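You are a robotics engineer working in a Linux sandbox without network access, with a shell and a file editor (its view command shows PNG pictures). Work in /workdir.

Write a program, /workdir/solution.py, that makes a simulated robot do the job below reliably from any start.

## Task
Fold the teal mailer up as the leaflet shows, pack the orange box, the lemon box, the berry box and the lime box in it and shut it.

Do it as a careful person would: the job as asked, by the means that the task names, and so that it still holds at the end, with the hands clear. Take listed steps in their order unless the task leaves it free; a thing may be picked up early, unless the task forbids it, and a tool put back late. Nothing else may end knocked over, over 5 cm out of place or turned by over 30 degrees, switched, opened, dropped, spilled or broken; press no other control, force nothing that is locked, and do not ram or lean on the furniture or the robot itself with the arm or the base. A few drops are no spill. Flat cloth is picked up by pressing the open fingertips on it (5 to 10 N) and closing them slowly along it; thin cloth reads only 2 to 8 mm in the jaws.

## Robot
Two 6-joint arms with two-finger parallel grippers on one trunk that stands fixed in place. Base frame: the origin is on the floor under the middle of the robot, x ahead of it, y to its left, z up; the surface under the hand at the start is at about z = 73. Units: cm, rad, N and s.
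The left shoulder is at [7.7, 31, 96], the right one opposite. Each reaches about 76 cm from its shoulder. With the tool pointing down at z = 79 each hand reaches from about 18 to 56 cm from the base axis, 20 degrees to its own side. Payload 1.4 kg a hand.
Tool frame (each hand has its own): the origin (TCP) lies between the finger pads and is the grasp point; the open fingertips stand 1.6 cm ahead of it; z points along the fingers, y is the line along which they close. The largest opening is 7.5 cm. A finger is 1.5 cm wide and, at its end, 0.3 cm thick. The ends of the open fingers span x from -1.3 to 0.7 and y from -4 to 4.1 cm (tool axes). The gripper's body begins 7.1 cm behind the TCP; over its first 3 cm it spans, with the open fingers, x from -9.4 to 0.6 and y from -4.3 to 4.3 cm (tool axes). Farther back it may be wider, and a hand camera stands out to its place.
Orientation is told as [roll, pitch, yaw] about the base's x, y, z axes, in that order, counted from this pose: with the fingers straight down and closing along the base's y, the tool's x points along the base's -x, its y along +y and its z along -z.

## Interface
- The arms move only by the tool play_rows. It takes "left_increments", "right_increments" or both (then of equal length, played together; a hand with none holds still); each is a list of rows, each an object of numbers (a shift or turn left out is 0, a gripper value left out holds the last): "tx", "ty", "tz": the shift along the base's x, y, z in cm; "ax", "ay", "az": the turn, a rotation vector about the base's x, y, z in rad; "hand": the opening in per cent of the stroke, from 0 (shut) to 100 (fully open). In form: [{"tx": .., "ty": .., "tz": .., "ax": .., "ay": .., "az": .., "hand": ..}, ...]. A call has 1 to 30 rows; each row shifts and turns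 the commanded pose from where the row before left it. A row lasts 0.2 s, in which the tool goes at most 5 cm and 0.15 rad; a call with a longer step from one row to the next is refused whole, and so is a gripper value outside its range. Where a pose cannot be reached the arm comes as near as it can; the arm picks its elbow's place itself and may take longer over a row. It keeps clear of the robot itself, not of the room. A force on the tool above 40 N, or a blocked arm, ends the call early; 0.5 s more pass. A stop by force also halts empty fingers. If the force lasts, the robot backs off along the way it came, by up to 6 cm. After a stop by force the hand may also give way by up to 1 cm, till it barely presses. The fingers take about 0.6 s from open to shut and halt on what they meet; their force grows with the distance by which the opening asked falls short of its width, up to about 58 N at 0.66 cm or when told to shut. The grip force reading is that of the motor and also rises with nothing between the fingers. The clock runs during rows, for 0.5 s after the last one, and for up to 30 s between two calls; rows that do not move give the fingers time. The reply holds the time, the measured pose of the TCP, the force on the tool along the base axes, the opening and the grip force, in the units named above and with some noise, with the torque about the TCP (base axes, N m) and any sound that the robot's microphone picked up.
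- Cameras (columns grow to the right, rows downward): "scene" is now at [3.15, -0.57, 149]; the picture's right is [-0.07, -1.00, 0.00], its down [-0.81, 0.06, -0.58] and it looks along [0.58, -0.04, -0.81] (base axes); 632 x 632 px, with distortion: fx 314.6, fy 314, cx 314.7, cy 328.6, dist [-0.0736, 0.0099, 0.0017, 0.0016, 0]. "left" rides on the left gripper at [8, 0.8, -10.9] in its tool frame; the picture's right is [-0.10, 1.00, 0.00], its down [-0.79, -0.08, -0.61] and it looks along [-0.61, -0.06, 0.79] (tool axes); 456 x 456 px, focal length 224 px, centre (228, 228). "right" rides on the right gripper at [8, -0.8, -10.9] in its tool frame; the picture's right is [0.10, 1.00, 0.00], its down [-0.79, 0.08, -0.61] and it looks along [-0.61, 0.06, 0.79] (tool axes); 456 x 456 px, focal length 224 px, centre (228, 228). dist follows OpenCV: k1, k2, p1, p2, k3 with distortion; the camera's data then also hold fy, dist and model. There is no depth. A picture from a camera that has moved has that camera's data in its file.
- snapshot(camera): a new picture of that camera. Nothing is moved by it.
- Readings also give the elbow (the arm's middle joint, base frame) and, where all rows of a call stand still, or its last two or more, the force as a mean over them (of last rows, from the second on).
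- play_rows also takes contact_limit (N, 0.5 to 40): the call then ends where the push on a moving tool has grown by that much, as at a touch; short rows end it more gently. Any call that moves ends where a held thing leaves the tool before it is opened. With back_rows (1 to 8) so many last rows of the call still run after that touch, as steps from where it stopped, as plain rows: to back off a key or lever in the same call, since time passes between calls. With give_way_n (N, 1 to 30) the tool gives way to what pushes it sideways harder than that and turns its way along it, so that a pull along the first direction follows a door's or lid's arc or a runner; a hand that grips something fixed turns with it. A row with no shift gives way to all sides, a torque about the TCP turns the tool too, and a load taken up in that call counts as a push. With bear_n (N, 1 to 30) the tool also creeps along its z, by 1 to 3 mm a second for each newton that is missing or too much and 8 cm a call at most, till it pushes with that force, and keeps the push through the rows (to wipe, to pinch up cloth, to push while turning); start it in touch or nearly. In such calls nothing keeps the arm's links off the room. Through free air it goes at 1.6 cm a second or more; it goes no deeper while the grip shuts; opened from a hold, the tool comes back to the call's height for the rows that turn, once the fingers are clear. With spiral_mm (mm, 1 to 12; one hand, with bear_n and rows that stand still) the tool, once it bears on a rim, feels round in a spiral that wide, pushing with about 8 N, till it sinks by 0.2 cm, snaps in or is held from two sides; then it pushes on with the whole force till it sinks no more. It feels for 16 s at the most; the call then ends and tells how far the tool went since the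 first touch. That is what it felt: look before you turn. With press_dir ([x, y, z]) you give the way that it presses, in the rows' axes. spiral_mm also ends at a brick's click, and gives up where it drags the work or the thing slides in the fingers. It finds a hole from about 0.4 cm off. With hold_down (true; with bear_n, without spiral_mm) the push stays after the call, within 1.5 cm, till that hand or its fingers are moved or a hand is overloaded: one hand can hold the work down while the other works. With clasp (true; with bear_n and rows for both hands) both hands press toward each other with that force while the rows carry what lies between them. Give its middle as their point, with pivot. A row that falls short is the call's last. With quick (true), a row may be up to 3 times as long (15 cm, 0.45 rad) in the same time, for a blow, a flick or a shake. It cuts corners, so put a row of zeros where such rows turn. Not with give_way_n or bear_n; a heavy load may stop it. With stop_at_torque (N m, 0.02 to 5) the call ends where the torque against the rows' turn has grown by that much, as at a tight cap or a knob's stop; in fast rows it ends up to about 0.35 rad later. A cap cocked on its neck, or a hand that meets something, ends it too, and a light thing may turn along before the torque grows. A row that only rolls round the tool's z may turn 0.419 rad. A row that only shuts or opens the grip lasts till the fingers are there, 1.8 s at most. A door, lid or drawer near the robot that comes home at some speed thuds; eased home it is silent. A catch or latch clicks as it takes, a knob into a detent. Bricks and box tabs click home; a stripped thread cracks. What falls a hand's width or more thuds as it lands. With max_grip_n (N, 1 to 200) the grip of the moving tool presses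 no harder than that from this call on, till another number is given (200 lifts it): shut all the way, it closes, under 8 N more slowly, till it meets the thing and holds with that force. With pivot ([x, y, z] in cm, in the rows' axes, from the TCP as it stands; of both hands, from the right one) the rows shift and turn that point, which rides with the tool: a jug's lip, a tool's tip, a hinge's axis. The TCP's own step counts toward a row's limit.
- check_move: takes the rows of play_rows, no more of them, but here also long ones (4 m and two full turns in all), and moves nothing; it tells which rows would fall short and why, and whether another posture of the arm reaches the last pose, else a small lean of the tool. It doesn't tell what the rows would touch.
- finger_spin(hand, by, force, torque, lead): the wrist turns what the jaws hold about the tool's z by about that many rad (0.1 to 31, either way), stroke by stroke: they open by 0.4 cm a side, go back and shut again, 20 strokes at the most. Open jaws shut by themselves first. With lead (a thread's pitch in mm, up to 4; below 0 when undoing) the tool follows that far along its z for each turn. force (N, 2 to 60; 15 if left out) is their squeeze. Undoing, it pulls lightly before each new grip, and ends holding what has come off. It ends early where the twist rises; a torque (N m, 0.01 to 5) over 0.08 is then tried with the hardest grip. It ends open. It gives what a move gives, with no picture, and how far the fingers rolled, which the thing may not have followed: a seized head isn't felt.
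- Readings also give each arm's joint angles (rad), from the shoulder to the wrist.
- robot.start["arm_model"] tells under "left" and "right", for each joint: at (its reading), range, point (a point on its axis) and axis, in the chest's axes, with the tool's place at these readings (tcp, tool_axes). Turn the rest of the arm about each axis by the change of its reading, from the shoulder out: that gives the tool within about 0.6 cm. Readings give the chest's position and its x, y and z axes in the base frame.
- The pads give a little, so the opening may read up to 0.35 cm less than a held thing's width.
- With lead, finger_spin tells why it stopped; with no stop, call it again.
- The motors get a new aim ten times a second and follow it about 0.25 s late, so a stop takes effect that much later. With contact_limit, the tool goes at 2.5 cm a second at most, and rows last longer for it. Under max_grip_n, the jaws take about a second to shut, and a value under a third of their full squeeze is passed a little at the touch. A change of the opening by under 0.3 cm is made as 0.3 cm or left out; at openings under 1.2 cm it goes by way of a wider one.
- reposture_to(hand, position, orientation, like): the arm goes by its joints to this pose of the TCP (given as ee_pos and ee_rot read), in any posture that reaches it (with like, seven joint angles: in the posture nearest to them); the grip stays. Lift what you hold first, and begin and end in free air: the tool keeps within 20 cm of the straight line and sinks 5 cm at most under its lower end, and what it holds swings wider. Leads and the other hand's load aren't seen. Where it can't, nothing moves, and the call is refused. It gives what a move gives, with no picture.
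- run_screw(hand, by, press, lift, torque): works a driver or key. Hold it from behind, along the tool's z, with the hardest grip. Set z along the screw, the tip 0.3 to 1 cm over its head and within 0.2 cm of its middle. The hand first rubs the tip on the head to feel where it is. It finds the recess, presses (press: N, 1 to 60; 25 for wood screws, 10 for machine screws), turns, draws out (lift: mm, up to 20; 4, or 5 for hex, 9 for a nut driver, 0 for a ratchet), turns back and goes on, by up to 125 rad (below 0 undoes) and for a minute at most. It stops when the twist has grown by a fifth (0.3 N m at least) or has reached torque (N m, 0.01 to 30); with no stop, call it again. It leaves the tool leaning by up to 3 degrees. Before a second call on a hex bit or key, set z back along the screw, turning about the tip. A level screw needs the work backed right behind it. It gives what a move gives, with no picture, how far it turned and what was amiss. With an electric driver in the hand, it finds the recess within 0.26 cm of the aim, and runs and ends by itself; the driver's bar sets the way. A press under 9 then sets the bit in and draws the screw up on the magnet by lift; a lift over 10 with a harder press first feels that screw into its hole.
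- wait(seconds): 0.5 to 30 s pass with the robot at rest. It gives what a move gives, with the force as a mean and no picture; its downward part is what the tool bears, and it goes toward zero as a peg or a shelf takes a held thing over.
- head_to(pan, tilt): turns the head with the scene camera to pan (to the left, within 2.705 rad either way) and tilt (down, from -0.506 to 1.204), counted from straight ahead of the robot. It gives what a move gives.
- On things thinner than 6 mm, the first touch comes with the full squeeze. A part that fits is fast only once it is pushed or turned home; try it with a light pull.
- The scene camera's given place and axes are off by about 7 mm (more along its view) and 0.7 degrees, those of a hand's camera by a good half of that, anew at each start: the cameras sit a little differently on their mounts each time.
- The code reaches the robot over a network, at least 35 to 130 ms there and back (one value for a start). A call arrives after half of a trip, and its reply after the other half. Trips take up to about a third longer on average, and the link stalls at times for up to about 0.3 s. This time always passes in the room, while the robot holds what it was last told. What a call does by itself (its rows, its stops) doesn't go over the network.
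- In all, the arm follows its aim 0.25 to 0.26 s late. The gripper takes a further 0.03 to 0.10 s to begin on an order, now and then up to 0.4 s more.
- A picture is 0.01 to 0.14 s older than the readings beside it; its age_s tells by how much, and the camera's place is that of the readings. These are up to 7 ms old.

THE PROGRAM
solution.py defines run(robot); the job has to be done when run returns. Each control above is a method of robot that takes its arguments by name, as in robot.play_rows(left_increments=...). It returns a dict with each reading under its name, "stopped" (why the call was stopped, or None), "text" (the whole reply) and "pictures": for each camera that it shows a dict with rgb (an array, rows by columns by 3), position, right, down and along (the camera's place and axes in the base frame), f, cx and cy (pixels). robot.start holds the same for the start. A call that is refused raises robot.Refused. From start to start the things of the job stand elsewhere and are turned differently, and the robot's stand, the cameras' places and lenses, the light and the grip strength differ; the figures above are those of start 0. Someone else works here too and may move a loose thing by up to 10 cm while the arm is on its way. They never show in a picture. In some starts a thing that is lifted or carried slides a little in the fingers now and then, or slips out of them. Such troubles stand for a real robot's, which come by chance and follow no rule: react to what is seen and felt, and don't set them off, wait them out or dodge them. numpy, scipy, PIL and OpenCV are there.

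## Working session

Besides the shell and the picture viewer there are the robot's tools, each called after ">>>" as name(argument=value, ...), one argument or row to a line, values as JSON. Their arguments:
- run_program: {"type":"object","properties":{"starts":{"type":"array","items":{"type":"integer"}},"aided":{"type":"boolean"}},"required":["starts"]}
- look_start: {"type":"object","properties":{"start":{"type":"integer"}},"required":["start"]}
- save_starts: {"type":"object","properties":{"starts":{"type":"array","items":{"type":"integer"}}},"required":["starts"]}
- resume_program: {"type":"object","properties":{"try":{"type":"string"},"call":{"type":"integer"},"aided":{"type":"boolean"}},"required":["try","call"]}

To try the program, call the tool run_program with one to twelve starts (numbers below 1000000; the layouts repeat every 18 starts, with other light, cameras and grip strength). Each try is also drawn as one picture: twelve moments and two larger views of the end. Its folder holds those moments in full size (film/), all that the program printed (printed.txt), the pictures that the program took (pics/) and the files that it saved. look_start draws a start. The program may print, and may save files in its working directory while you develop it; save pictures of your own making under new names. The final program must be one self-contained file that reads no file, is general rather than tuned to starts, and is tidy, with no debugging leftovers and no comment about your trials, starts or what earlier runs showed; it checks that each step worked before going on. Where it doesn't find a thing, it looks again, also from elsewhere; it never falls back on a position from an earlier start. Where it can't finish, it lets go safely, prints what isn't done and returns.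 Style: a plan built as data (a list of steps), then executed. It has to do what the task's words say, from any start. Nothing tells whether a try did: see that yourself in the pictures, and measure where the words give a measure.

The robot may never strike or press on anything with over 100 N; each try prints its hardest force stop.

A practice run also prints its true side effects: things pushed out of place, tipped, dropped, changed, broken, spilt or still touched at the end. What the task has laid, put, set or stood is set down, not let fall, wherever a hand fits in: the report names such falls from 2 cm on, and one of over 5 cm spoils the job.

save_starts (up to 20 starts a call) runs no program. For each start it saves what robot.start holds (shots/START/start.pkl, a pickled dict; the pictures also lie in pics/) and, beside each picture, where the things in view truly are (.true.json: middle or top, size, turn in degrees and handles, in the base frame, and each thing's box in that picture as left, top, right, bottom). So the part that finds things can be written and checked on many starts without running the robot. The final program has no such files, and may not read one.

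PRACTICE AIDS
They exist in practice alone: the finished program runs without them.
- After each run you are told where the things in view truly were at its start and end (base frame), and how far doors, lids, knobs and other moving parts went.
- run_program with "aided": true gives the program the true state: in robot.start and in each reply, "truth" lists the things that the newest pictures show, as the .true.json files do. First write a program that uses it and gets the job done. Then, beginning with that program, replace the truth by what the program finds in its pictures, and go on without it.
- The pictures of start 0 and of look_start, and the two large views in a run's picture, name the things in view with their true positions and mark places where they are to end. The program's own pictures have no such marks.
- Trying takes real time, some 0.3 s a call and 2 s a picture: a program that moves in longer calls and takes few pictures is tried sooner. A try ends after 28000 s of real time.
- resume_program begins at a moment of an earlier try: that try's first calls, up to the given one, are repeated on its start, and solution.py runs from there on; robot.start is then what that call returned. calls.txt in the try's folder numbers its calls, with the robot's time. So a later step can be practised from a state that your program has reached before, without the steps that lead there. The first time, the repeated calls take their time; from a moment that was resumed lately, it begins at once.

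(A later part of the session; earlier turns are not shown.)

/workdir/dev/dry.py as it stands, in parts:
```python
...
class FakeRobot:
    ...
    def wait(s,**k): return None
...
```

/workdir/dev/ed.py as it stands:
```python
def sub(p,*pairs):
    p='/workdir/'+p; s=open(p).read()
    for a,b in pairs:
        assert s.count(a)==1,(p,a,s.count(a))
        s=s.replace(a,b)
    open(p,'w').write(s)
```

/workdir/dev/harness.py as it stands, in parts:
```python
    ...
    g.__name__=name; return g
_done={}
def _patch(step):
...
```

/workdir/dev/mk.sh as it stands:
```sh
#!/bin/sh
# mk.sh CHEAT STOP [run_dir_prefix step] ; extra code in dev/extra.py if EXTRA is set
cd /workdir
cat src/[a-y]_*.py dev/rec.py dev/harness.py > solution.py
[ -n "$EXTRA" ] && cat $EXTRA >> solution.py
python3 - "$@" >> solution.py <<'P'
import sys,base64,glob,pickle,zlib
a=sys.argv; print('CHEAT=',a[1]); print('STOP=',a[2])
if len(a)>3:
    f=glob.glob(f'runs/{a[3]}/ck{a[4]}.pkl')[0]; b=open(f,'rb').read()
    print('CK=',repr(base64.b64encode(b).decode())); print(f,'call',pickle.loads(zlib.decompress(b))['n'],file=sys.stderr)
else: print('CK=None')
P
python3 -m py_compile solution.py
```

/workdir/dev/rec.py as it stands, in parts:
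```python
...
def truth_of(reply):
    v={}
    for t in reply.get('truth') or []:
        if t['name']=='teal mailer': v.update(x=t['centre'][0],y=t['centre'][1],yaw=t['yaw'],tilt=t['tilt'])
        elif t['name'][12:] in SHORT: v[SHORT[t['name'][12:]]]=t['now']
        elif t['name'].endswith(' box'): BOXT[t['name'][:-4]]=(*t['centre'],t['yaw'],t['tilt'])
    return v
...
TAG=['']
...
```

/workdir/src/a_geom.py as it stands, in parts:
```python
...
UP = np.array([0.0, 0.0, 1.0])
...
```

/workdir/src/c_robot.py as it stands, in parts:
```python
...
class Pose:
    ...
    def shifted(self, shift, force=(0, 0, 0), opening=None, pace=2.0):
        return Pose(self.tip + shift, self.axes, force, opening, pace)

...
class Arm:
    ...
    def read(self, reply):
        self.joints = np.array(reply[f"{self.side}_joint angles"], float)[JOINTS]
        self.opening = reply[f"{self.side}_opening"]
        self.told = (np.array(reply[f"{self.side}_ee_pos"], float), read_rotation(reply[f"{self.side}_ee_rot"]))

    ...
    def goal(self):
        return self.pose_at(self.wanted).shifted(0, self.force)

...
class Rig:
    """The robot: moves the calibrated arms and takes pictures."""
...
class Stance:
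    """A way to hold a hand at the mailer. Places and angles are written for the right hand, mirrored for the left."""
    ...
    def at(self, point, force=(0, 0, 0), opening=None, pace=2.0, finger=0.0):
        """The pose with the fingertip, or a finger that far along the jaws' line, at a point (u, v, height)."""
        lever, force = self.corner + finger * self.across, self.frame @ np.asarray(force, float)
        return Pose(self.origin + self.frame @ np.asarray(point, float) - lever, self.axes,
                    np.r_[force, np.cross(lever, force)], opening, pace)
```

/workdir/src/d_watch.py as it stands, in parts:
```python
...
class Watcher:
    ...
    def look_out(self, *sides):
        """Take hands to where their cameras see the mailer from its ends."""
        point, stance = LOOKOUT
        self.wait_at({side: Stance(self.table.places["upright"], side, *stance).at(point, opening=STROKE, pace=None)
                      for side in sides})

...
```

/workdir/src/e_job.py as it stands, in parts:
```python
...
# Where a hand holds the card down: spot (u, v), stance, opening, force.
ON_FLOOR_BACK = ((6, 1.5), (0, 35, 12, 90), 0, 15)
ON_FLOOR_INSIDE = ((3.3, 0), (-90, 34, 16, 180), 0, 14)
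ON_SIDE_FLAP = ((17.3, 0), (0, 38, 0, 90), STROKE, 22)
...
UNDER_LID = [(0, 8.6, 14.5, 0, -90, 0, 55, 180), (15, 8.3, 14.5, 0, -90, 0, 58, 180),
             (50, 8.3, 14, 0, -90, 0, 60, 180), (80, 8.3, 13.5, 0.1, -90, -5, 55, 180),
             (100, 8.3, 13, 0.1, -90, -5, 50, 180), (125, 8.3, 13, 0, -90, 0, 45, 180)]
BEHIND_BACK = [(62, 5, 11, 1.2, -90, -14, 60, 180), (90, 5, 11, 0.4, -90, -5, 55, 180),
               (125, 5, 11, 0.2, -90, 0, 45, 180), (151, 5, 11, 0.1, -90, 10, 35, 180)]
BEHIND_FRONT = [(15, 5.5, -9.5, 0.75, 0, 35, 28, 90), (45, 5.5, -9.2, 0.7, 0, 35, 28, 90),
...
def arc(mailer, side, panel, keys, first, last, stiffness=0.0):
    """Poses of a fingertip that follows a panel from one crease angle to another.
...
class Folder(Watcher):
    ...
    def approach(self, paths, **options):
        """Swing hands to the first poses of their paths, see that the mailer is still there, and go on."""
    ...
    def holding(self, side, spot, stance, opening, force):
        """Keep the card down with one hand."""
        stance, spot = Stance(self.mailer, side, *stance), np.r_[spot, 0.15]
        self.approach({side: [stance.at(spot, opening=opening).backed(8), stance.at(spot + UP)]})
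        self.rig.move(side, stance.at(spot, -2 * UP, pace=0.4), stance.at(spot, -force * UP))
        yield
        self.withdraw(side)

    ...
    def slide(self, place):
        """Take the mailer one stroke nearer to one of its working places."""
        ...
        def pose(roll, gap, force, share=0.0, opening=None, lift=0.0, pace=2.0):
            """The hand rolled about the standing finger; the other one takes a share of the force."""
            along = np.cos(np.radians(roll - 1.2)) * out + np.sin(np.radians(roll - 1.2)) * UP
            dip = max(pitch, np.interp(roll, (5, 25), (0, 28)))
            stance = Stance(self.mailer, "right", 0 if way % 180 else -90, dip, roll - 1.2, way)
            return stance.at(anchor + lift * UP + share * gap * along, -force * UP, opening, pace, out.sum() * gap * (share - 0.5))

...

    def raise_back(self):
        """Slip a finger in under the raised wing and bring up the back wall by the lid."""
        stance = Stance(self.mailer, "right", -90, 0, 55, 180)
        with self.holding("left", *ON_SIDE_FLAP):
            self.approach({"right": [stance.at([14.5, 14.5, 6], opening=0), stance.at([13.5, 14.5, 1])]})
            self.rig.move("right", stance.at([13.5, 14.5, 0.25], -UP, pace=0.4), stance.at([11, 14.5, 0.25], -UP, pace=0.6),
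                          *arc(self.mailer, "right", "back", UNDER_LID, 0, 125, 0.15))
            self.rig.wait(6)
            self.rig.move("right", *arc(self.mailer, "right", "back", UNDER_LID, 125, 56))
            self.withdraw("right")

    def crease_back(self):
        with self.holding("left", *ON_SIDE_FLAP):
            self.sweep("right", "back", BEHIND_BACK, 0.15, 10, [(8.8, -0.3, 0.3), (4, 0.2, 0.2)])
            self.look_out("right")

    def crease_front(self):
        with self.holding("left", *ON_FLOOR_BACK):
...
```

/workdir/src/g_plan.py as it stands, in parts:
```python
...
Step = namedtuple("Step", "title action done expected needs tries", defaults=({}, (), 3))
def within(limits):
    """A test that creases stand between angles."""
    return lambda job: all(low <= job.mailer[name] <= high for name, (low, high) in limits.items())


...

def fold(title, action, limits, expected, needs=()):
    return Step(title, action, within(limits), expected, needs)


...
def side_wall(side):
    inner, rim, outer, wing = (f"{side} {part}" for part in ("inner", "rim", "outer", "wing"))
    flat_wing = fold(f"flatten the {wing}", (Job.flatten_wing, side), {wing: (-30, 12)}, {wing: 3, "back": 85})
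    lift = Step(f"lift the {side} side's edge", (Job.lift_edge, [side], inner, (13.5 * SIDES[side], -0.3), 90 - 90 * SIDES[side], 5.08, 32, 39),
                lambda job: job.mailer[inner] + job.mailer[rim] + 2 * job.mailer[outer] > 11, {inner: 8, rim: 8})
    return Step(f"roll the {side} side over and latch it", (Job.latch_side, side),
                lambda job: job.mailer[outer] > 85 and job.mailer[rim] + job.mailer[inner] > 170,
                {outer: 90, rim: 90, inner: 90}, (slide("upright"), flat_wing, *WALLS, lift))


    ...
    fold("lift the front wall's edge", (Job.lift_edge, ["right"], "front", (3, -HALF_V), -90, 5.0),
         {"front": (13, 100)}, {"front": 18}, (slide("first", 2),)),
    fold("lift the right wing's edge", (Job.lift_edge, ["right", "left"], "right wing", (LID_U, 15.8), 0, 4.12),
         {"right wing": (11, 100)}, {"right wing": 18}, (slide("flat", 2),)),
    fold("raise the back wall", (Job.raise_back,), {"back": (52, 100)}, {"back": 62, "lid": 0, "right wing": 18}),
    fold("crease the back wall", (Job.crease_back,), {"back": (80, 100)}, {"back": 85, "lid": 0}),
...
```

>>> run_program(
  starts=[0,5],
  aided=true,
)

```text
start 0: the program ran to its end; ended at 233 s after 131 calls; force stops 0; side effects: none; picture: runs/077_start0/film.png
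truly, at the start (base frame, cm): teal mailer middle [37.1, -0.8, 73.1], turned -73.0 degrees; orange box middle [58.7, 29.6, 73.9], turned -70.0 degrees; teal mailer inside top [37.4, -0.7, 73.2], turned -73.0 degrees; lemon box middle [55.3, -36.3, 73.9], turned -177.0 degrees; berry box middle [52.1, 15.4, 74.1], turned 45.0 degrees; lime box middle [53.8, -25.6, 73.9], turned -147.0 degrees; teal mailer right front ear middle [33.1, -12.6, 73.1], turned to -0.0 degrees (shut 90.0, open 0.0); teal mailer right inner wall middle [41.8, -16.3, 73.1], turned to -0.0 degrees (shut 90.0, open 0.0); teal mailer right wall top middle [41.1, -13.7, 73.1], turned to -0.0 degrees (shut 90.0, open 0.0); teal mailer right outer wall middle [40.2, -11.1, 73.1], turned to -0.0 degrees (shut 90.0, open 0.0); teal mailer right back ear middle [47.0, -8.3, 73.1], turned to 0.0 degrees (shut 90.0, open 0.0); teal mailer front wall middle [30.0, -2.9, 73.1], turned to -0.0 degrees (shut 90.0, open 0.0); teal mailer back wall middle [44.1, 1.4, 73.1], turned to -0.0 degrees (shut 90.0, open 0.0); mill crank middle [44.0, 50.3, 76.1], turned -90.0 degrees; teal mailer right lid wing middle [54.0, -5.3, 73.1], turned to 0.0 degrees (shut 90.0, open 0.0); ring burr middle [38.5, 58.5, 74.3], turned -120.0 degrees
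truly, at the end (base frame, cm): teal mailer middle [34.1, -0.9, 73.1], turned -92.0 degrees; orange box middle [58.7, 29.6, 73.9], turned -70.0 degrees; teal mailer inside top [34.5, -0.9, 73.2], turned -92.0 degrees; lemon box middle [55.3, -36.3, 73.9], turned -177.0 degrees; berry box middle [37.2, 27.2, 73.9], turned -1.0 degrees; lime box middle [37.5, -28.3, 73.9], turned -179.0 degrees; cracked liner middle [44.5, -49.0, 81.7], turned 90.0 degrees; flask cup middle [42.5, -65.0, 89.6], turned -90.0 degrees; mill crank middle [44.0, 50.3, 76.1], turned -90.0 degrees; ring burr middle [38.5, 58.5, 74.3], turned -120.0 degrees; domed thumb nut middle [50.0, 47.0, 75.0], turned 90.0 degrees; flask casing middle [42.5, -65.0, 80.5], turned -90.0 degrees; teal mailer right inner wall middle [33.5, -17.1, 73.2], turned to -0.0 degrees (shut 90.0, open 0.0); parts board middle [50.0, 50.0, 74.1], turned -90.0 degrees; setting wheel middle [50.0, 53.3, 74.4], turned 90.0 degrees; mill spindle middle [56.0, 53.5, 80.0], turned 90.0 degrees
truly, parts that move: teal mailer right front ear turns from 90 (shut) to 0 (open) degrees: -0 at the start, -0 to -0 on the way, 0 at the end; teal mailer right inner wall turns from 90 (shut) to 0 (open) degrees: -0 at the start, -0 to -0 on the way, -0 at the end; teal mailer right wall top turns from 90 (shut) to 0 (open) degrees: -0 at the start, -0 to 0.7 on the way, 0.6 at the end; teal mailer right outer wall turns from 90 (shut) to 0 (open) degrees: -0 at the start, -0.1 to 0.4 on the way, 0.2 at the end; teal mailer right back ear turns from 90 (shut) to 0 (open) degrees: 0 at the start, 0 to 0.3 on the way, 0.3 at the end; teal mailer front wall turns from 90 (shut) to 0 (open) degrees: -0 at the start, -0 to 29.8 on the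 way, 11.7 at the end; teal mailer back wall turns from 90 (shut) to 0 (open) degrees: -0 at the start, -0 to 0.1 on the way, 0 at the end; teal mailer right lid wing turns from 90 (shut) to 0 (open) degrees: 0 at the start, 0 to 0.1 on the way, 0.1 at the end
FAILED 4 could not lift the front wall's edge
c 131 cpu 30 {'survey': 2, 'clear': 2, 'lift_edge front': 3}

start 5: the program ran to its end; ended at 380 s after 219 calls; force stops 0; side effects: none; picture: runs/077_start5/film.png
truly, at the start (base frame, cm): teal mailer middle [37.2, 0.6, 73.1], turned -57.0 degrees; orange box middle [46.4, 32.7, 73.9], turned 145.0 degrees; teal mailer inside top [37.6, 0.8, 73.2], turned -57.0 degrees; lemon box middle [54.5, -17.8, 73.9], turned -93.0 degrees; berry box middle [61.9, 18.7, 73.9], turned -51.0 degrees; lime box middle [52.3, -29.8, 73.9], turned 125.0 degrees; teal mailer left outer wall middle [31.4, 9.7, 73.1], turned to -0.0 degrees (shut 90.0, open 0.0); teal mailer left wall top middle [29.9, 12.0, 73.1], turned to -0.0 degrees (shut 90.0, open 0.0); teal mailer left inner wall middle [28.5, 14.3, 73.1], turned to -0.0 degrees (shut 90.0, open 0.0); teal mailer left back ear middle [37.9, 13.1, 73.1], turned to 0.0 degrees (shut 90.0, open 0.0); teal mailer left front ear middle [25.7, 5.3, 73.1], turned to -0.0 degrees (shut 90.0, open 0.0); teal mailer back wall middle [43.5, 4.6, 73.1], turned to -0.0 degrees (shut 90.0, open 0.0); teal mailer front wall middle [31.0, -3.3, 73.1], turned to 0.0 degrees (shut 90.0, open 0.0); teal mailer left lid wing middle [44.7, 16.4, 73.1], turned to 0.0 degrees (shut 90.0, open 0.0); flask cup middle [47.5, -60.0, 89.6], turned -90.0 degrees; teal mailer lid middle [49.6, 8.5, 73.1], turned to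 -0.0 degrees (shut 90.0, open 0.0)
truly, at the end (base frame, cm): teal mailer middle [34.0, 1.8, 73.1], turned -89.0 degrees; orange box middle [46.4, 32.7, 73.9], turned 145.0 degrees; teal mailer inside top [34.4, 1.8, 73.2], turned -89.0 degrees; lemon box middle [37.5, -25.4, 73.9], turned -179.0 degrees; berry box middle [36.7, 36.8, 73.9], turned 1.0 degrees; lime box middle [52.3, -29.8, 73.9], turned 125.0 degrees; cracked liner middle [49.5, -44.0, 81.7], turned 90.0 degrees; flask cup middle [47.5, -60.0, 89.6], turned -90.0 degrees; flask casing middle [47.5, -60.0, 80.5], turned -90.0 degrees; teal mailer left inner wall middle [33.8, 18.0, 73.1], turned to 0.6 degrees (shut 90.0, open 0.0); mill crank middle [49.0, 55.3, 76.1], turned -90.0 degrees; teal mailer right inner wall middle [34.1, -14.4, 73.1], turned to -0.5 degrees (shut 90.0, open 0.0); teal mailer left wall top middle [33.8, 15.3, 73.1], turned to -0.4 degrees (shut 90.0, open 0.0); ring burr middle [43.5, 63.5, 74.3], turned -120.0 degrees; teal mailer left front ear middle [26.8, 11.9, 73.9], turned to 0.0 degrees (shut 90.0, open 0.0); teal mailer right wall top middle [34.1, -11.7, 73.1], turned to -0.4 degrees (shut 90.0, open 0.0)
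truly, parts that move: teal mailer left outer wall turns from 90 (shut) to 0 (open) degrees: -0 at the start, -0.9 to 5.1 on the way, -0.2 at the end; teal mailer left wall top turns from 90 (shut) to 0 (open) degrees: -0 at the start, -0.4 to 6 on the way, -0.4 at the end; teal mailer left inner wall turns from 90 (shut) to 0 (open) degrees: -0 at the start, -0 to 6 on the way, 0.6 at the end; teal mailer left back ear turns from 90 (shut) to 0 (open) degrees: 0 at the start, -0.1 to 2.1 on the way, 1.3 at the end; teal mailer left front ear turns from 90 (shut) to 0 (open) degrees: -0 at the start, -0 to -0 on the way, 0 at the end; teal mailer back wall turns from 90 (shut) to 0 (open) degrees: -0 at the start, -0.2 to 1.1 on the way, 0 at the end; teal mailer front wall turns from 90 (shut) to 0 (open) degrees: 0 at the start, 0 to 41.2 on the way, 19.8 at the end; teal mailer left lid wing turns from 90 (shut) to 0 (open) degrees: 0 at the start, 0 to 0.7 on the way, 0.7 at the end
FAILED 6 could not raise the back wall
c 219 cpu 33 {'survey': 2, 'clear': 2, 'slide first': 2, 'lift_edge front': 2, 'raise_back': 3}
```

```bash
cd /workdir; cat runs/077_start0/log.txt runs/077_start5/log.txt | cut -c1-200
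```

```text
== 0 c0
[c0 t0] survey
cal [(242, 0.06), (212, 0.15), (179, 0.16), (216, 0.21), (233, 0.16), (145, 0.18), (203, 0.16)] 0.3 [0.7 0.2 0. ]
== 1 c18
[c18 t35] clear
[c36 t70] clear
[c54 t97] slide first
     -> x=35.4 y=-0.6 yaw=-93
== 2 c67
[c67 t116] survey
cal [(241, 0.09), (214, 0.29), (177, 0.24), (216, 0.21), (233, 0.24), (145, 0.22), (202, 0.16), (256, 0.09), (229, 0.16), (159, 0.15), (212, 0.23), (246, 0.22), (164, 0.23), (218, 0.16)] 0.5 [0.6 0.1 
== 3 c85
== 4 c85
[c85 t152] lift_edge front
     -> front=0 x=35.0
[c99 t183] lift_edge front
     -> front=1
[c114 t204] lift_edge front
     -> front=12
FAILED 4 could not lift the front wall's edge
== 0 c0
[c0 t0] survey
cal [(243, 0.07), (202, 0.14), (153, 0.16), (173, 0.13), (206, 0.14), (128, 0.26), (185, 0.12)] -0.8 [ 0.9 -0.3  0. ]
== 1 c18
[c18 t35] clear
[c31 t66] clear
[c47 t93] slide first
     -> x=35.9 y=1.9 yaw=-89
[c60 t111] slide first
     -> x=38.2
== 2 c73
[c73 t125] survey
cal [(242, 0.07), (206, 0.16), (151, 0.16), (173, 0.09), (206, 0.15), (128, 0.34), (184, 0.13), (261, 0.08), (214, 0.17), (154, 0.19), (204, 0.21), (138, 0.25), (204, 0.2)] -0.5 [ 0.8 -0.2  0. ]
== 3 c89
== 4 c89
[c89 t155] lift_edge front
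     -> front=1 x=37.8
[c105 t186] lift_edge front
     -> front=21
== 5 c123
[c123 t213] slide flat
     -> x=34.9
[c136 t226] lift_edge right wing
     -> rw=22
== 6 c154
[c154 t255] raise_back
     -> back=0 lid=0 rw=22
[c177 t297] raise_back
     -> back=-0 lid=0 rw=22
[c195 t335] raise_back
     -> back=0 lid=0 rw=22
FAILED 6 could not raise the back wall
```

```bash
cd /workdir; sed -n 150,180p runs/077_start5/calls.txt | cut -c1-150; ls runs/077_start5/film; cat dev/crop.py; sed -n 85,125p old/src/e_job.py | cut -c1-200
```

```text
150 252.4 s play_rows
151 255.2 s play_rows
152 255.3 s snapshot
153 255.4 s snapshot
154 255.5 s snapshot
155 256.7 s play_rows
156 256.7 s snapshot
157 258.1 s play_rows
158 258.9 s play_rows
159 259.7 s play_rows
160 260.4 s play_rows
161 262.2 s play_rows
162 265.2 s play_rows
163 266.3 s play_rows
164 267.1 s play_rows
165 267.9 s play_rows
166 268.6 s play_rows
167 274.2 s play_rows
168 278.0 s play_rows
169 284.6 s wait
170 288.4 s play_rows
171 290.4 s play_rows
172 293.4 s play_rows
173 295.8 s play_rows
174 297.0 s play_rows
175 297.0 s snapshot
176 297.1 s snapshot
177 297.2 s snapshot
178 298.6 s play_rows
179 298.6 s snapshot
180 300.0 s play_rows
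00_0s.png
01_35s.png
02_73s.png
03_93s.png
04_114s.png
05_152s.png
06_191s.png
07_232s.png
08_297s.png
09_334s.png
10_355s.png
11_380s.png
import sys
from PIL import Image
# crop.py x0 y0 x1 y1 scale cols files...
x0,y0,x1,y1=map(int,sys.argv[1:5]); sc=float(sys.argv[5]); cols=int(sys.argv[6]); fs=sys.argv[7:]
w,h=int((x1-x0)*sc),int((y1-y0)*sc)
out=Image.new('RGB',(w*cols,h*((len(fs)+cols-1)//cols)))
for i,f in enumerate(fs): out.paste(Image.open(f).convert('RGB').crop((x0,y0,x1,y1)).resize((w,h),Image.BICUBIC),(i%cols*w,i//cols*h))
out.save('/tmp/g.png')

        crease is the point (u, v) of the crease to work at, way the direction (degrees) from there to the edge.
        """
        rig, arm, first = self.rig, self.rig.arms[side], max(self.mailer[panel], 0.0)
        out, yaw = about(UP, way)[:, 0], 0 if way else -90
        gap = GAP - 0.8
        behind = gap - length * np.cos(np.radians(first))
        anchor = np.r_[crease, 0.1] - behind * out

        def pose(roll, gap, force, share=0.0, opening=None, lift=0.0, pace=2.0):
            """The hand rolled about the standing finger; the other one takes a share of the force."""
            along = np.cos(np.radians(roll - 1.2)) * out + np.sin(np.radians(roll - 1.2)) * UP
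            return Stance(self.mailer, side, yaw, max(pitch, np.interp(roll, (5, 25), (0, 28))), roll - 1.2, way).at(
                anchor + lift * UP + share * gap * along, -force * UP, opening, pace, out.sum() * gap * (share - 0.5))

        for pitch in range(least, 40, 4):
            if arm.reaches(pose(roll, GAP, 0, lift=lift) for roll in (0, 10, 20, 30) for lift in (0, 6)):
                break
        rig.move(side, pose(0, GAP, 0, opening=STROKE, lift=6, pace=None), pose(0, GAP, 0, lift=0.7), max_grip_n=9)
        rig.settle(side)
        rig.move(side, pose(0, GAP, 2, 0.5, pace=0.3), pose(0, GAP, press / 2, bear), pose(0, GAP, press, bear))
        rig.move(side, *[pose(0, gap, press, bear, gap - 2.8)] * 7)
        first_gap = arm.opening
        rate = length / (length + behind)
        for angles in np.array_split(np.arange(first + 3, target + 1, 3.0), 3):
            path = []
            for angle in angles:
                roll = rate * (angle - first)
                gap = behind * np.cos(np.radians(roll)) + length * np.cos(np.radians(angle - roll))
                path.append(pose(roll, gap, min(press + roll, 21), 0, gap - 2.8))
            rig.move(side, *path, holding=True)
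            print(" p%d o%.1f>%.1f a%s" % (pitch, first_gap, arm.opening, tr(rig, panel)), end="")
            if arm.opening < gap - 2.2:
                break
        else:
            rig.wait(4)
        back = min(roll, rate * max(stays(target) - first, 0))
        rig.move(side, pose(back, gap, press), pose(back, GAP, 6, 0, STROKE), pose(back, GAP, 3), pose(back, GAP, 0, lift=0.5),
                 pose(back, GAP, 0, lift=4), pose(0, GAP, 0, lift=6))
        print(" ->", tr(rig, panel))
```

View /workdir/runs/077_start5/film.png

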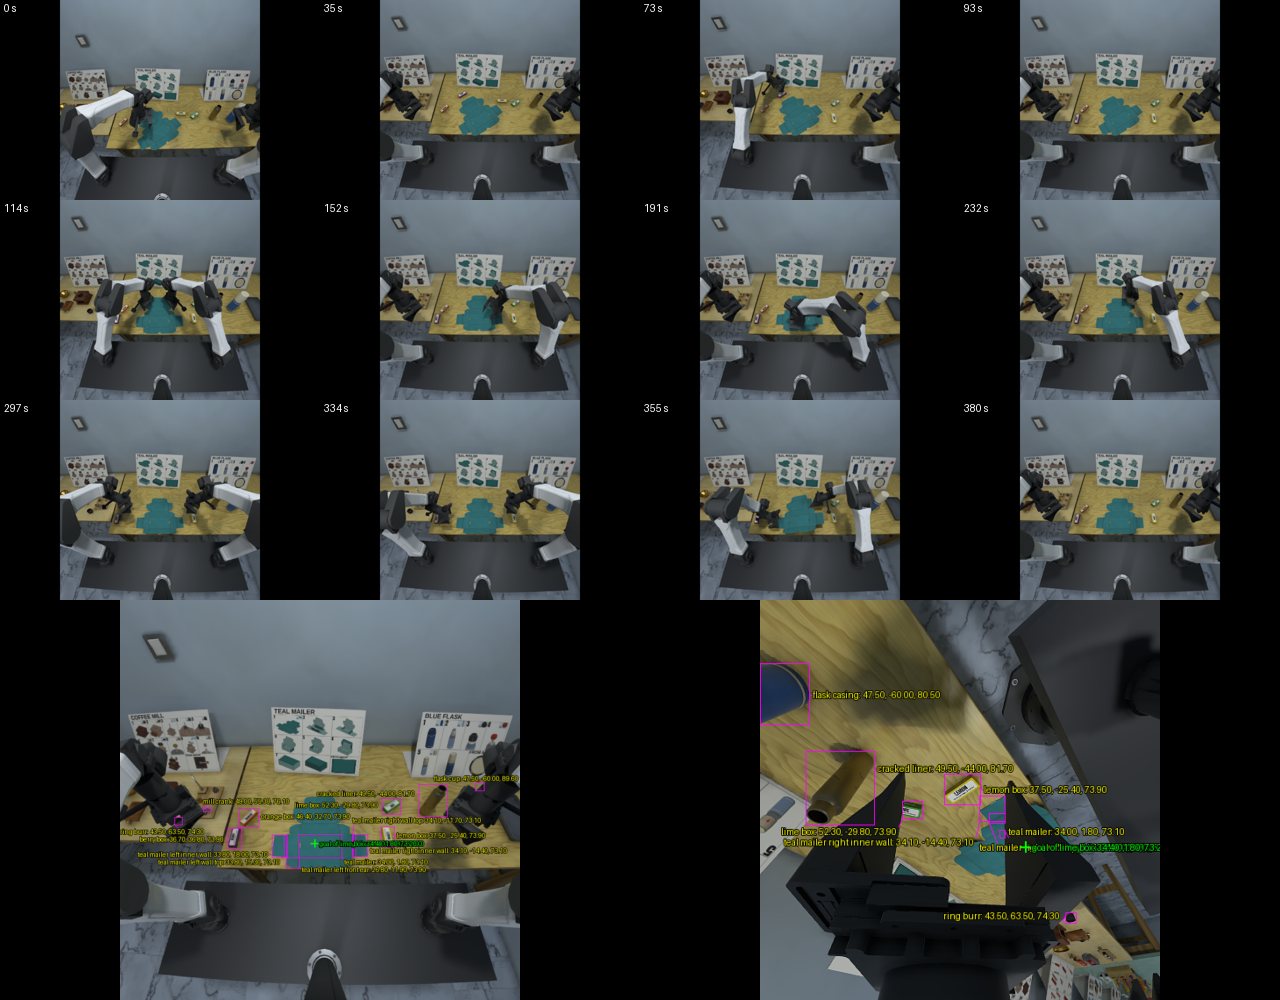

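```bash
cd /workdir; python3 - <<'EOF'
exec(open('dev/ed.py').read())
s=open('src/e_job.py').read()
a=s.index('    def raise_back'); b=s.index('    def crease_back')
s=s[:a]+'''    def raise_back(self):
        """Slip a finger in under the raised wing and bring up the back wall by the lid."""
        rig, mailer, stance = self.rig, self.mailer, Stance(self.mailer, "right", -90, 0, 55, 180)
        with self.holding("left", *ON_FLOOR_FRONT):
            self.approach({"right": [stance.at([14.5, 14.5, 6], opening=0), stance.at([13.5, 14.5, 1])]})
            rig.move("right", stance.at([13.5, 14.5, 0.25], -UP, pace=0.4), stance.at([11, 14.5, 0.25], -UP, pace=0.6),
                     *arc(mailer, "right", "back", UNDER_LID, 0, 95, 0.15))
            rig.wait(2)
            rig.move("right", *arc(mailer, "right", "back", UNDER_LID, 95, 40))
        with self.holding("left", *ON_SIDE_FLAP):
            rig.move("right", *arc(mailer, "right", "back", UNDER_LID[:4] + BEHIND_BACK[2:], 40, 151, 0.15))
            rig.wait(10)
            way = arc(mailer, "right", "back", BEHIND_BACK, 151, 73)
            rig.move("right", *way, way[-1].shifted(mailer.axes @ [9, 0, 2]))
            self.look_out("right")

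'''+s[b:]
open('src/e_job.py','w').write(s)
sub('src/e_job.py',('ON_FLOOR_BACK =','ON_FLOOR_FRONT = ((6, -2), (0, 38, 5, 90), 0, 15)\nON_FLOOR_BACK ='),
('''             (100, 8.3, 13, 0.1, -90, -5, 50, 180), (125, 8.3, 13, 0, -90, 0, 45, 180)]''','''             (100, 8.3, 13, 0.1, -90, -5, 50, 180)]'''),
('(90, 5, 11, 0.4, -90, -5, 55, 180),\n','(90, 5, 11, 0.4, -90, -5, 55, 180),\n               (105, 5, 11, 0.3, -90, -3, 51, 180), '),
('               (125, 5, 11, 0.2','(125, 5, 11, 0.2'))
sub('src/g_plan.py',('{"back": 62, "lid": 0, "right wing": 18}','{"back": 85, "lid": 0, "right wing": 18}'),
('def fold(title, action, limits, expected, needs=()):\n    return Step(title, action, within(limits), expected, needs)','def fold(title, action, limits, expected, needs=(), tries=3):\n    return Step(title, action, within(limits), expected, needs, tries)'),
('(slide("first", 2),))','(slide("first", 2),), 8)'),('(slide("flat", 2),))','(slide("flat", 2),), 8)'),('{inner: 8, rim: 8})','{inner: 8, rim: 8}, (), 8)'))
s=open('dev/harness.py').read()
s=s.replace("_done={}",'''_move=Rig.move
def move(rig,side,*poses,**o):
    _move(rig,side,*poses,**o)
    if TAG[0].startswith('lift_edge') and len(poses)>2:
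        a=rig.arms[side]; t=truth_of(rig.reply); k=TAG[0][10:]
        with open('log.txt','a') as f: print('  o%.2f z%.2f a%.0f'%(a.opening,a.pose.tip[2]-a.goal.tip[2],t.get(k,np.nan)),end='',file=f)
Rig.move=move
_done={}''')
open('dev/harness.py','w').write(s)
EOF
grep -n "BEHIND_BACK =" -A3 src/e_job.py; python3 dev/dry.py "31,-5 36,2" raise_back; sh dev/mk.sh 1 None
```

```text
20:BEHIND_BACK = [(62, 5, 11, 1.2, -90, -14, 60, 180), (90, 5, 11, 0.4, -90, -5, 55, 180),
21-               (105, 5, 11, 0.3, -90, -3, 51, 180), (125, 5, 11, 0.2, -90, 0, 45, 180), (151, 5, 11, 0.1, -90, 10, 35, 180)]
22-BEHIND_FRONT = [(15, 5.5, -9.5, 0.75, 0, 35, 28, 90), (45, 5.5, -9.2, 0.7, 0, 35, 28, 90),
23-                (65, 5.5, -8.9, 0.45, 0, 35, 25, 90), (90, 5.5, -8.7, 0.35, 0, 35, 20, 90),
x0,y0 31.0 -5.0
x0,y0 36.0 2.0
   raise_back {'r~right wing': 1.4}
```

>>> run_program(
  starts=[0,5,11,1],
  aided=true,
)

```text
start 0: the program ran to its end; ended at 422 s after 222 calls; force stops 1, the hardest at 40 N; side effects: none; picture: runs/078_start0/film.png
truly, at the start (base frame, cm): teal mailer middle [37.1, -0.8, 73.1], turned -73.0 degrees; orange box middle [58.7, 29.6, 73.9], turned -70.0 degrees; teal mailer inside top [37.4, -0.7, 73.2], turned -73.0 degrees; lemon box middle [55.3, -36.3, 73.9], turned -177.0 degrees; berry box middle [52.1, 15.4, 74.1], turned 45.0 degrees; lime box middle [53.8, -25.6, 73.9], turned -147.0 degrees; teal mailer right front ear middle [33.1, -12.6, 73.1], turned to -0.0 degrees (shut 90.0, open 0.0); teal mailer right inner wall middle [41.8, -16.3, 73.1], turned to -0.0 degrees (shut 90.0, open 0.0); teal mailer right wall top middle [41.1, -13.7, 73.1], turned to -0.0 degrees (shut 90.0, open 0.0); teal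 mailer right outer wall middle [40.2, -11.1, 73.1], turned to -0.0 degrees (shut 90.0, open 0.0); teal mailer right back ear middle [47.0, -8.3, 73.1], turned to 0.0 degrees (shut 90.0, open 0.0); teal mailer front wall middle [30.0, -2.9, 73.1], turned to -0.0 degrees (shut 90.0, open 0.0); teal mailer back wall middle [44.1, 1.4, 73.1], turned to -0.0 degrees (shut 90.0, open 0.0); mill crank middle [44.0, 50.3, 76.1], turned -90.0 degrees; teal mailer right lid wing middle [54.0, -5.3, 73.1], turned to 0.0 degrees (shut 90.0, open 0.0); ring burr middle [38.5, 58.5, 74.3], turned -120.0 degrees
truly, at the end (base frame, cm): teal mailer middle [34.6, -1.0, 73.1], turned -92.0 degrees; orange box middle [58.7, 29.6, 73.9], turned -70.0 degrees; teal mailer inside top [35.0, -1.0, 73.2], turned -92.0 degrees; lemon box middle [55.3, -36.3, 73.9], turned -177.0 degrees; berry box middle [37.5, 27.1, 73.9], turned 0.0 degrees; lime box middle [37.7, -28.4, 73.9], turned -180.0 degrees; cracked liner middle [44.5, -49.0, 81.7], turned 90.0 degrees; flask cup middle [42.5, -65.0, 89.6], turned -90.0 degrees; mill crank middle [44.0, 50.3, 76.1], turned -90.0 degrees; ring burr middle [38.5, 58.5, 74.3], turned -120.0 degrees; flask casing middle [42.5, -65.0, 80.5], turned -90.0 degrees; domed thumb nut middle [50.0, 47.0, 75.0], turned 90.0 degrees; teal mailer right inner wall middle [34.1, -17.2, 73.2], turned to -0.0 degrees (shut 90.0, open 0.0); parts board middle [50.0, 50.0, 74.1], turned -90.0 degrees; setting wheel middle [50.0, 53.3, 74.4], turned 90.0 degrees; teal mailer left inner wall middle [35.1, 15.2, 73.1], turned to 0.3 degrees (shut 90.0, open 0.0)
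truly, parts that move: teal mailer right front ear turns from 90 (shut) to 0 (open) degrees: -0 at the start, -0 to -0 on the way, -0 at the end; teal mailer right inner wall turns from 90 (shut) to 0 (open) degrees: -0 at the start, -0 to -0 on the way, -0 at the end; teal mailer right wall top turns from 90 (shut) to 0 (open) degrees: -0 at the start, -0 to 0.6 on the way, 0.3 at the end; teal mailer right outer wall turns from 90 (shut) to 0 (open) degrees: -0 at the start, -0.6 to 0.7 on the way, 0.2 at the end; teal mailer right back ear turns from 90 (shut) to 0 (open) degrees: 0 at the start, -1.3 to 0.4 on the way, -0 at the end; teal mailer front wall turns from 90 (shut) to 0 (open) degrees: -0 at the start, -0 to 30.9 on the way, 15.6 at the end; teal mailer back wall turns from 90 (shut) to 0 (open) degrees: -0 at the start, -0.2 to 93.7 on the way, 20 at the end; teal mailer right lid wing turns from 90 (shut) to 0 (open) degrees: 0 at the start, 0 to 40.5 on the way, 36.8 at the end
lift the front wall's edge: a move was cut short: stopped in row 3 (right hand): the force on the tool passed its limit at 40 N (the readings are from after the stop); the commanded pose is now the measured one
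FAILED 7 could not crease the back wall
c 222 cpu 25 {'survey': 2, 'clear': 2, 'lift_edge front': 2, 'crease_back': 3}

start 5: the program ran to its end; ended at 439 s after 240 calls; force stops 0; side effects: none; picture: runs/078_start5/film.png
truly, at the start (base frame, cm): teal mailer middle [37.2, 0.6, 73.1], turned -57.0 degrees; orange box middle [46.4, 32.7, 73.9], turned 145.0 degrees; teal mailer inside top [37.6, 0.8, 73.2], turned -57.0 degrees; lemon box middle [54.5, -17.8, 73.9], turned -93.0 degrees; berry box middle [61.9, 18.7, 73.9], turned -51.0 degrees; lime box middle [52.3, -29.8, 73.9], turned 125.0 degrees; teal mailer left outer wall middle [31.4, 9.7, 73.1], turned to -0.0 degrees (shut 90.0, open 0.0); teal mailer left wall top middle [29.9, 12.0, 73.1], turned to -0.0 degrees (shut 90.0, open 0.0); teal mailer left inner wall middle [28.5, 14.3, 73.1], turned to -0.0 degrees (shut 90.0, open 0.0); teal mailer left back ear middle [37.9, 13.1, 73.1], turned to 0.0 degrees (shut 90.0, open 0.0); teal mailer left front ear middle [25.7, 5.3, 73.1], turned to -0.0 degrees (shut 90.0, open 0.0); teal mailer back wall middle [43.5, 4.6, 73.1], turned to -0.0 degrees (shut 90.0, open 0.0); teal mailer front wall middle [31.0, -3.3, 73.1], turned to 0.0 degrees (shut 90.0, open 0.0); teal mailer left lid wing middle [44.7, 16.4, 73.1], turned to 0.0 degrees (shut 90.0, open 0.0); flask cup middle [47.5, -60.0, 89.6], turned -90.0 degrees; teal mailer lid middle [49.6, 8.5, 73.1], turned to -0.0 degrees (shut 90.0, open 0.0)
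truly, at the end (base frame, cm): teal mailer middle [35.2, 2.2, 73.1], turned -92.0 degrees; orange box middle [46.4, 32.7, 73.9], turned 145.0 degrees; teal mailer inside top [35.6, 2.2, 73.2], turned -92.0 degrees; lemon box middle [38.3, -25.4, 73.9], turned -179.0 degrees; berry box middle [37.1, 36.9, 73.9], turned 0.0 degrees; lime box middle [52.3, -29.8, 73.9], turned 125.0 degrees; cracked liner middle [49.5, -44.0, 81.7], turned 90.0 degrees; flask cup middle [47.5, -60.0, 89.6], turned -90.0 degrees; flask casing middle [47.5, -60.0, 80.5], turned -90.0 degrees; teal mailer left inner wall middle [35.7, 18.4, 73.1], turned to 0.3 degrees (shut 90.0, open 0.0); mill crank middle [49.0, 55.3, 76.1], turned -90.0 degrees; teal mailer left lid wing middle [41.3, 11.4, 83.0], turned to 0.2 degrees (shut 90.0, open 0.0); teal mailer left wall top middle [35.6, 15.8, 73.1], turned to -0.3 degrees (shut 90.0, open 0.0); ring burr middle [43.5, 63.5, 74.3], turned -120.0 degrees; teal mailer right inner wall middle [34.8, -13.9, 73.1], turned to -0.2 degrees (shut 90.0, open 0.0); teal mailer left front ear middle [28.5, 12.6, 74.0], turned to 0.6 degrees (shut 90.0, open 0.0)
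truly, parts that move: teal mailer left outer wall turns from 90 (shut) to 0 (open) degrees: -0 at the start, -0.2 to 0.2 on the way, 0 at the end; teal mailer left wall top turns from 90 (shut) to 0 (open) degrees: -0 at the start, -0.6 to -0 on the way, -0.3 at the end; teal mailer left inner wall turns from 90 (shut) to 0 (open) degrees: -0 at the start, -0 to 0.6 on the way, 0.3 at the end; teal mailer left back ear turns from 90 (shut) to 0 (open) degrees: 0 at the start, -6.9 to 1.4 on the way, -1.3 at the end; teal mailer left front ear turns from 90 (shut) to 0 (open) degrees: -0 at the start, -0 to 0.7 on the way, 0.6 at the end; teal mailer back wall turns from 90 (shut) to 0 (open) degrees: -0 at the start, -0.1 to 143.9 on the way, 139.4 at the end; teal mailer front wall turns from 90 (shut) to 0 (open) degrees: 0 at the start, 0 to 45.6 on the way, 21.8 at the end; teal mailer left lid wing turns from 90 (shut) to 0 (open) degrees: 0 at the start, 0 to 0.2 on the way, 0.2 at the end
FAILED 6 could not raise the back wall
c 240 cpu 25 {'survey': 2, 'clear': 2, 'lift_edge front': 3, 'raise_back': 3}

start 11: the program ran to its end; ended at 117 s after 58 calls; force stops 0; side effects: none; picture: runs/078_start11/film.png
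truly, at the start (base frame, cm): teal mailer middle [28.3, -8.4, 73.1], turned -90.0 degrees; orange box middle [26.4, 13.1, 73.9], turned -13.0 degrees; teal mailer inside top [28.7, -8.3, 73.2], turned -90.0 degrees; lemon box middle [42.1, -37.9, 73.9], turned -35.0 degrees; berry box middle [43.9, 6.7, 74.0], turned 130.0 degrees; lime box middle [25.2, -37.6, 73.9], turned 4.0 degrees; teal mailer left wall top middle [28.2, 5.2, 73.1], turned to 0.0 degrees (shut 90.0, open 0.0); teal mailer left outer wall middle [28.3, 2.4, 73.1], turned to 0.0 degrees (shut 90.0, open 0.0); teal mailer left inner wall middle [28.2, 7.8, 73.1], turned to 0.0 degrees (shut 90.0, open 0.0); teal mailer left front ear middle [21.0, 1.8, 73.1], turned to -0.0 degrees (shut 90.0, open 0.0); teal mailer left back ear middle [35.5, 1.8, 73.1], turned to 0.0 degrees (shut 90.0, open 0.0); teal mailer front wall middle [20.9, -8.4, 73.1], turned to -0.0 degrees (shut 90.0, open 0.0); teal mailer back wall middle [35.7, -8.3, 73.1], turned to -0.0 degrees (shut 90.0, open 0.0); teal mailer left lid wing middle [43.1, 1.0, 73.1], turned to -0.0 degrees (shut 90.0, open 0.0); teal mailer right inner wall middle [28.3, -24.5, 73.1], turned to -0.0 degrees (shut 90.0, open 0.0); teal mailer lid middle [43.0, -8.3, 73.1], turned to -0.0 degrees (shut 90.0, open 0.0)
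truly, at the end (base frame, cm): teal mailer middle [28.3, -8.4, 73.1], turned -90.0 degrees; orange box middle [50.0, -32.7, 73.9], turned 180.0 degrees; teal mailer inside top [28.7, -8.3, 73.2], turned -90.0 degrees; lemon box middle [42.1, -37.9, 73.9], turned -35.0 degrees; berry box middle [37.9, 23.0, 73.9], turned -179.0 degrees; lime box middle [25.2, -37.6, 73.9], turned 4.0 degrees; mill crank middle [39.0, 40.3, 76.1], turned -90.0 degrees; ring burr middle [33.5, 48.5, 74.3], turned -120.0 degrees; cracked liner middle [39.5, -59.0, 81.7], turned 90.0 degrees; domed thumb nut middle [45.0, 37.0, 75.0], turned 90.0 degrees; teal mailer right inner wall middle [28.3, -24.5, 73.1], turned to 0.0 degrees (shut 90.0, open 0.0); setting wheel middle [45.0, 43.3, 74.4], turned 90.0 degrees; mill spindle middle [51.0, 43.5, 80.0], turned 90.0 degrees; parts board middle [45.0, 40.0, 74.1], turned -90.0 degrees; teal mailer right wall top middle [28.3, -21.9, 73.1], turned to 0.0 degrees (shut 90.0, open 0.0); teal mailer right outer wall middle [28.3, -19.1, 73.1], turned to 0.0 degrees (shut 90.0, open 0.0)
truly, parts that move: teal mailer left wall top turns from 90 (shut) to 0 (open) degrees: 0 at the start, 0 to 0 on the way, -0 at the end; teal mailer left outer wall turns from 90 (shut) to 0 (open) degrees: 0 at the start, 0 to 0 on the way, -0 at the end; teal mailer left inner wall turns from 90 (shut) to 0 (open) degrees: 0 at the start, 0 to 0 on the way, -0 at the end; teal mailer left front ear turns from 90 (shut) to 0 (open) degrees: -0 at the start, -0 to -0 on the way, -0 at the end; teal mailer left back ear turns from 90 (shut) to 0 (open) degrees: 0 at the start, 0 to 0 on the way, -0 at the end; teal mailer front wall turns from 90 (shut) to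 0 (open) degrees: -0 at the start, -0 to -0 on the way, -0 at the end; teal mailer back wall turns from 90 (shut) to 0 (open) degrees: -0 at the start, -0 to -0 on the way, 0 at the end; teal mailer left lid wing turns from 90 (shut) to 0 (open) degrees: -0 at the start, -0 to -0 on the way, -0 at the end
move the boxes aside: there is no room for the lime box
move the boxes aside: there is no room for the lime box
move the boxes aside: there is no room for the lime box
move the boxes aside: there is no room for the lime box
move the boxes aside: there is no room for the lime box
move the boxes aside: there is no room for the lime box
FAILED 1 could not move the boxes aside
c 58 cpu 35 {'clear': 8}

start 1: the program ran to its end; ended at 105 s after 58 calls; force stops 0; side effects: none; picture: runs/078_start1/film.png
truly, at the start (base frame, cm): teal mailer middle [48.8, 7.8, 73.1], turned -94.0 degrees; orange box middle [56.3, 28.3, 73.9], turned -66.0 degrees; teal mailer inside top [49.2, 7.7, 73.2], turned -94.0 degrees; lemon box middle [61.4, -24.0, 73.9], turned -153.0 degrees; berry box middle [65.8, 12.9, 74.1], turned -151.0 degrees; lime box middle [50.9, -29.8, 73.9], turned -26.0 degrees; teal mailer front wall middle [41.5, 8.3, 73.1], turned to -0.0 degrees (shut 90.0, open 0.0); teal mailer left front ear middle [42.4, 18.4, 73.1], turned to -0.0 degrees (shut 90.0, open 0.0); teal mailer right front ear middle [40.9, -1.8, 73.1], turned to -0.0 degrees (shut 90.0, open 0.0); teal mailer left outer wall middle [49.6, 18.5, 73.1], turned to 0.0 degrees (shut 90.0, open 0.0); teal mailer left wall top middle [49.8, 21.3, 73.1], turned to 0.0 degrees (shut 90.0, open 0.0); teal mailer right outer wall middle [48.1, -3.0, 73.1], turned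 to -0.0 degrees (shut 90.0, open 0.0); teal mailer left inner wall middle [50.0, 23.9, 73.1], turned to 0.0 degrees (shut 90.0, open 0.0); cracked liner middle [54.5, -49.0, 81.7], turned 90.0 degrees; flask cup middle [52.5, -65.0, 89.6], turned -90.0 degrees; teal mailer right wall top middle [47.9, -5.7, 73.1], turned to -0.0 degrees (shut 90.0, open 0.0)
truly, at the end (base frame, cm): teal mailer middle [48.8, 7.8, 73.1], turned -94.0 degrees; orange box middle [38.0, 28.1, 73.9], turned 0.0 degrees; teal mailer inside top [49.2, 7.7, 73.2], turned -94.0 degrees; lemon box middle [37.2, -27.7, 73.9], turned 180.0 degrees; berry box middle [65.8, 12.9, 74.1], turned -151.0 degrees; lime box middle [50.9, -29.8, 73.9], turned -26.0 degrees; cracked liner middle [54.5, -49.0, 81.7], turned 90.0 degrees; flask cup middle [52.5, -65.0, 89.6], turned -90.0 degrees; mill crank middle [54.0, 50.3, 76.1], turned -90.0 degrees; teal mailer left front ear middle [42.4, 18.4, 73.1], turned to -0.0 degrees (shut 90.0, open 0.0); teal mailer left inner wall middle [50.0, 23.9, 73.1], turned to 0.0 degrees (shut 90.0, open 0.0); flask casing middle [52.5, -65.0, 80.5], turned -90.0 degrees; teal mailer left wall top middle [49.8, 21.3, 73.1], turned to 0.0 degrees (shut 90.0, open 0.0); teal mailer left outer wall middle [49.6, 18.5, 73.1], turned to 0.0 degrees (shut 90.0, open 0.0); domed thumb nut middle [60.0, 47.0, 75.0], turned 90.0 degrees; setting wheel middle [60.0, 53.3, 74.4], turned 90.0 degrees
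truly, parts that move: teal mailer front wall turns from 90 (shut) to 0 (open) degrees: -0 at the start, -0 to -0 on the way, -0 at the end; teal mailer left front ear turns from 90 (shut) to 0 (open) degrees: -0 at the start, -0 to -0 on the way, -0 at the end; teal mailer right front ear turns from 90 (shut) to 0 (open) degrees: -0 at the start, -0 to -0 on the way, -0 at the end; teal mailer left outer wall turns from 90 (shut) to 0 (open) degrees: 0 at the start, 0 to 0 on the way, 0 at the end; teal mailer left wall top turns from 90 (shut) to 0 (open) degrees: 0 at the start, 0 to 0 on the way, 0 at the end; teal mailer right outer wall turns from 90 (shut) to 0 (open) degrees: -0 at the start, -0 to -0 on the way, -0 at the end; teal mailer left inner wall turns from 90 (shut) to 0 (open) degrees: 0 at the start, 0 to 0 on the way, 0 at the end; teal mailer right wall top turns from 90 (shut) to 0 (open) degrees: -0 at the start, -0 to -0 on the way, -0 at the end
move the boxes aside: there is no room for the berry box
move the boxes aside: there is no room for the berry box
move the boxes aside: there is no room for the berry box
move the boxes aside: there is no room for the berry box
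move the boxes aside: there is no room for the berry box
move the boxes aside: there is no room for the berry box
FAILED 1 could not move the boxes aside
c 58 cpu 27 {'clear': 8}
```

```bash
cd /workdir; for s in 0 5; do sed -n '/== 4/,$p' runs/078_start$s/log.txt | cut -c1-200; done
```

```text
== 4 c82
[c82 t145] lift_edge front
  o7.48 z-0.14 a0     STOP 90 stopped in row 3 (right hand): the force on the tool passed its limit at 40 N (the reading
     !! c90 Trouble('a move was cut short: stopped in row 3 (right hand): the force on the tool passed its limit at 40 N (the readings are from after the stop); t 
  o7.50 z-0.20 a1     -> front=1
[c95 t169] lift_edge front
  o7.50 z-0.07 a1  o7.08 z-0.11 a1  o6.80 z-0.14 a17  o6.38 z-0.14 a31  o5.30 z-0.43 a22  o7.50 z0.13 a16     -> front=16
== 5 c113
[c113 t196] lift_edge right wing
  o7.48 z-0.35 a0  o6.86 z-0.30 a0  o6.58 z-0.56 a15  o6.18 z-0.41 a30  o5.08 z-0.63 a39  o7.48 z-0.08 a18     -> rw=18
== 6 c131
[c131 t226] raise_back
     -> back=62 lid=1 rw=40
== 7 c164
[c164 t294] crease_back
     -> back=20 lid=-2 rw=37
[c184 t336] crease_back
     -> back=20 lid=-2
[c203 t378] crease_back
     -> back=20 lid=-2
FAILED 7 could not crease the back wall
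== 4 c81
[c81 t143] lift_edge front
  o7.48 z-0.04 a0  o7.19 z-0.03 a0  o4.43 z-0.39 a0  o7.50 z0.20 a0     -> front=0 x=36.2
[c94 t169] lift_edge front
  o7.49 z-0.02 a0  o6.86 z-0.02 a1  o6.78 z-0.11 a16  o5.12 z-0.34 a2  o3.65 z-0.88 a2  o7.50 z0.19 a2     -> front=2
[c111 t190] lift_edge front
  o7.48 z-0.03 a2  o7.31 z0.01 a2  o7.00 z-0.12 a18  o6.59 z-0.06 a34  o6.20 z-0.14 a46  o7.50 z-0.02 a22     -> front=22
== 5 c127
[c127 t214] lift_edge right wing
  o7.48 z-0.28 a0  o6.58 z-0.19 a0  o6.49 z-0.54 a15  o6.17 z-0.40 a30  o5.52 z-0.39 a42  o7.50 z0.09 a21     -> rw=21
== 6 c145
[c145 t242] raise_back
     -> back=34 lid=1 rw=16
[c175 t305] raise_back
     -> back=144 lid=4 lbe=-1 rbe=-1 rw=22
[c206 t370] raise_back
     -> back=139 lid=1 rw=22
FAILED 6 could not raise the back wall
```

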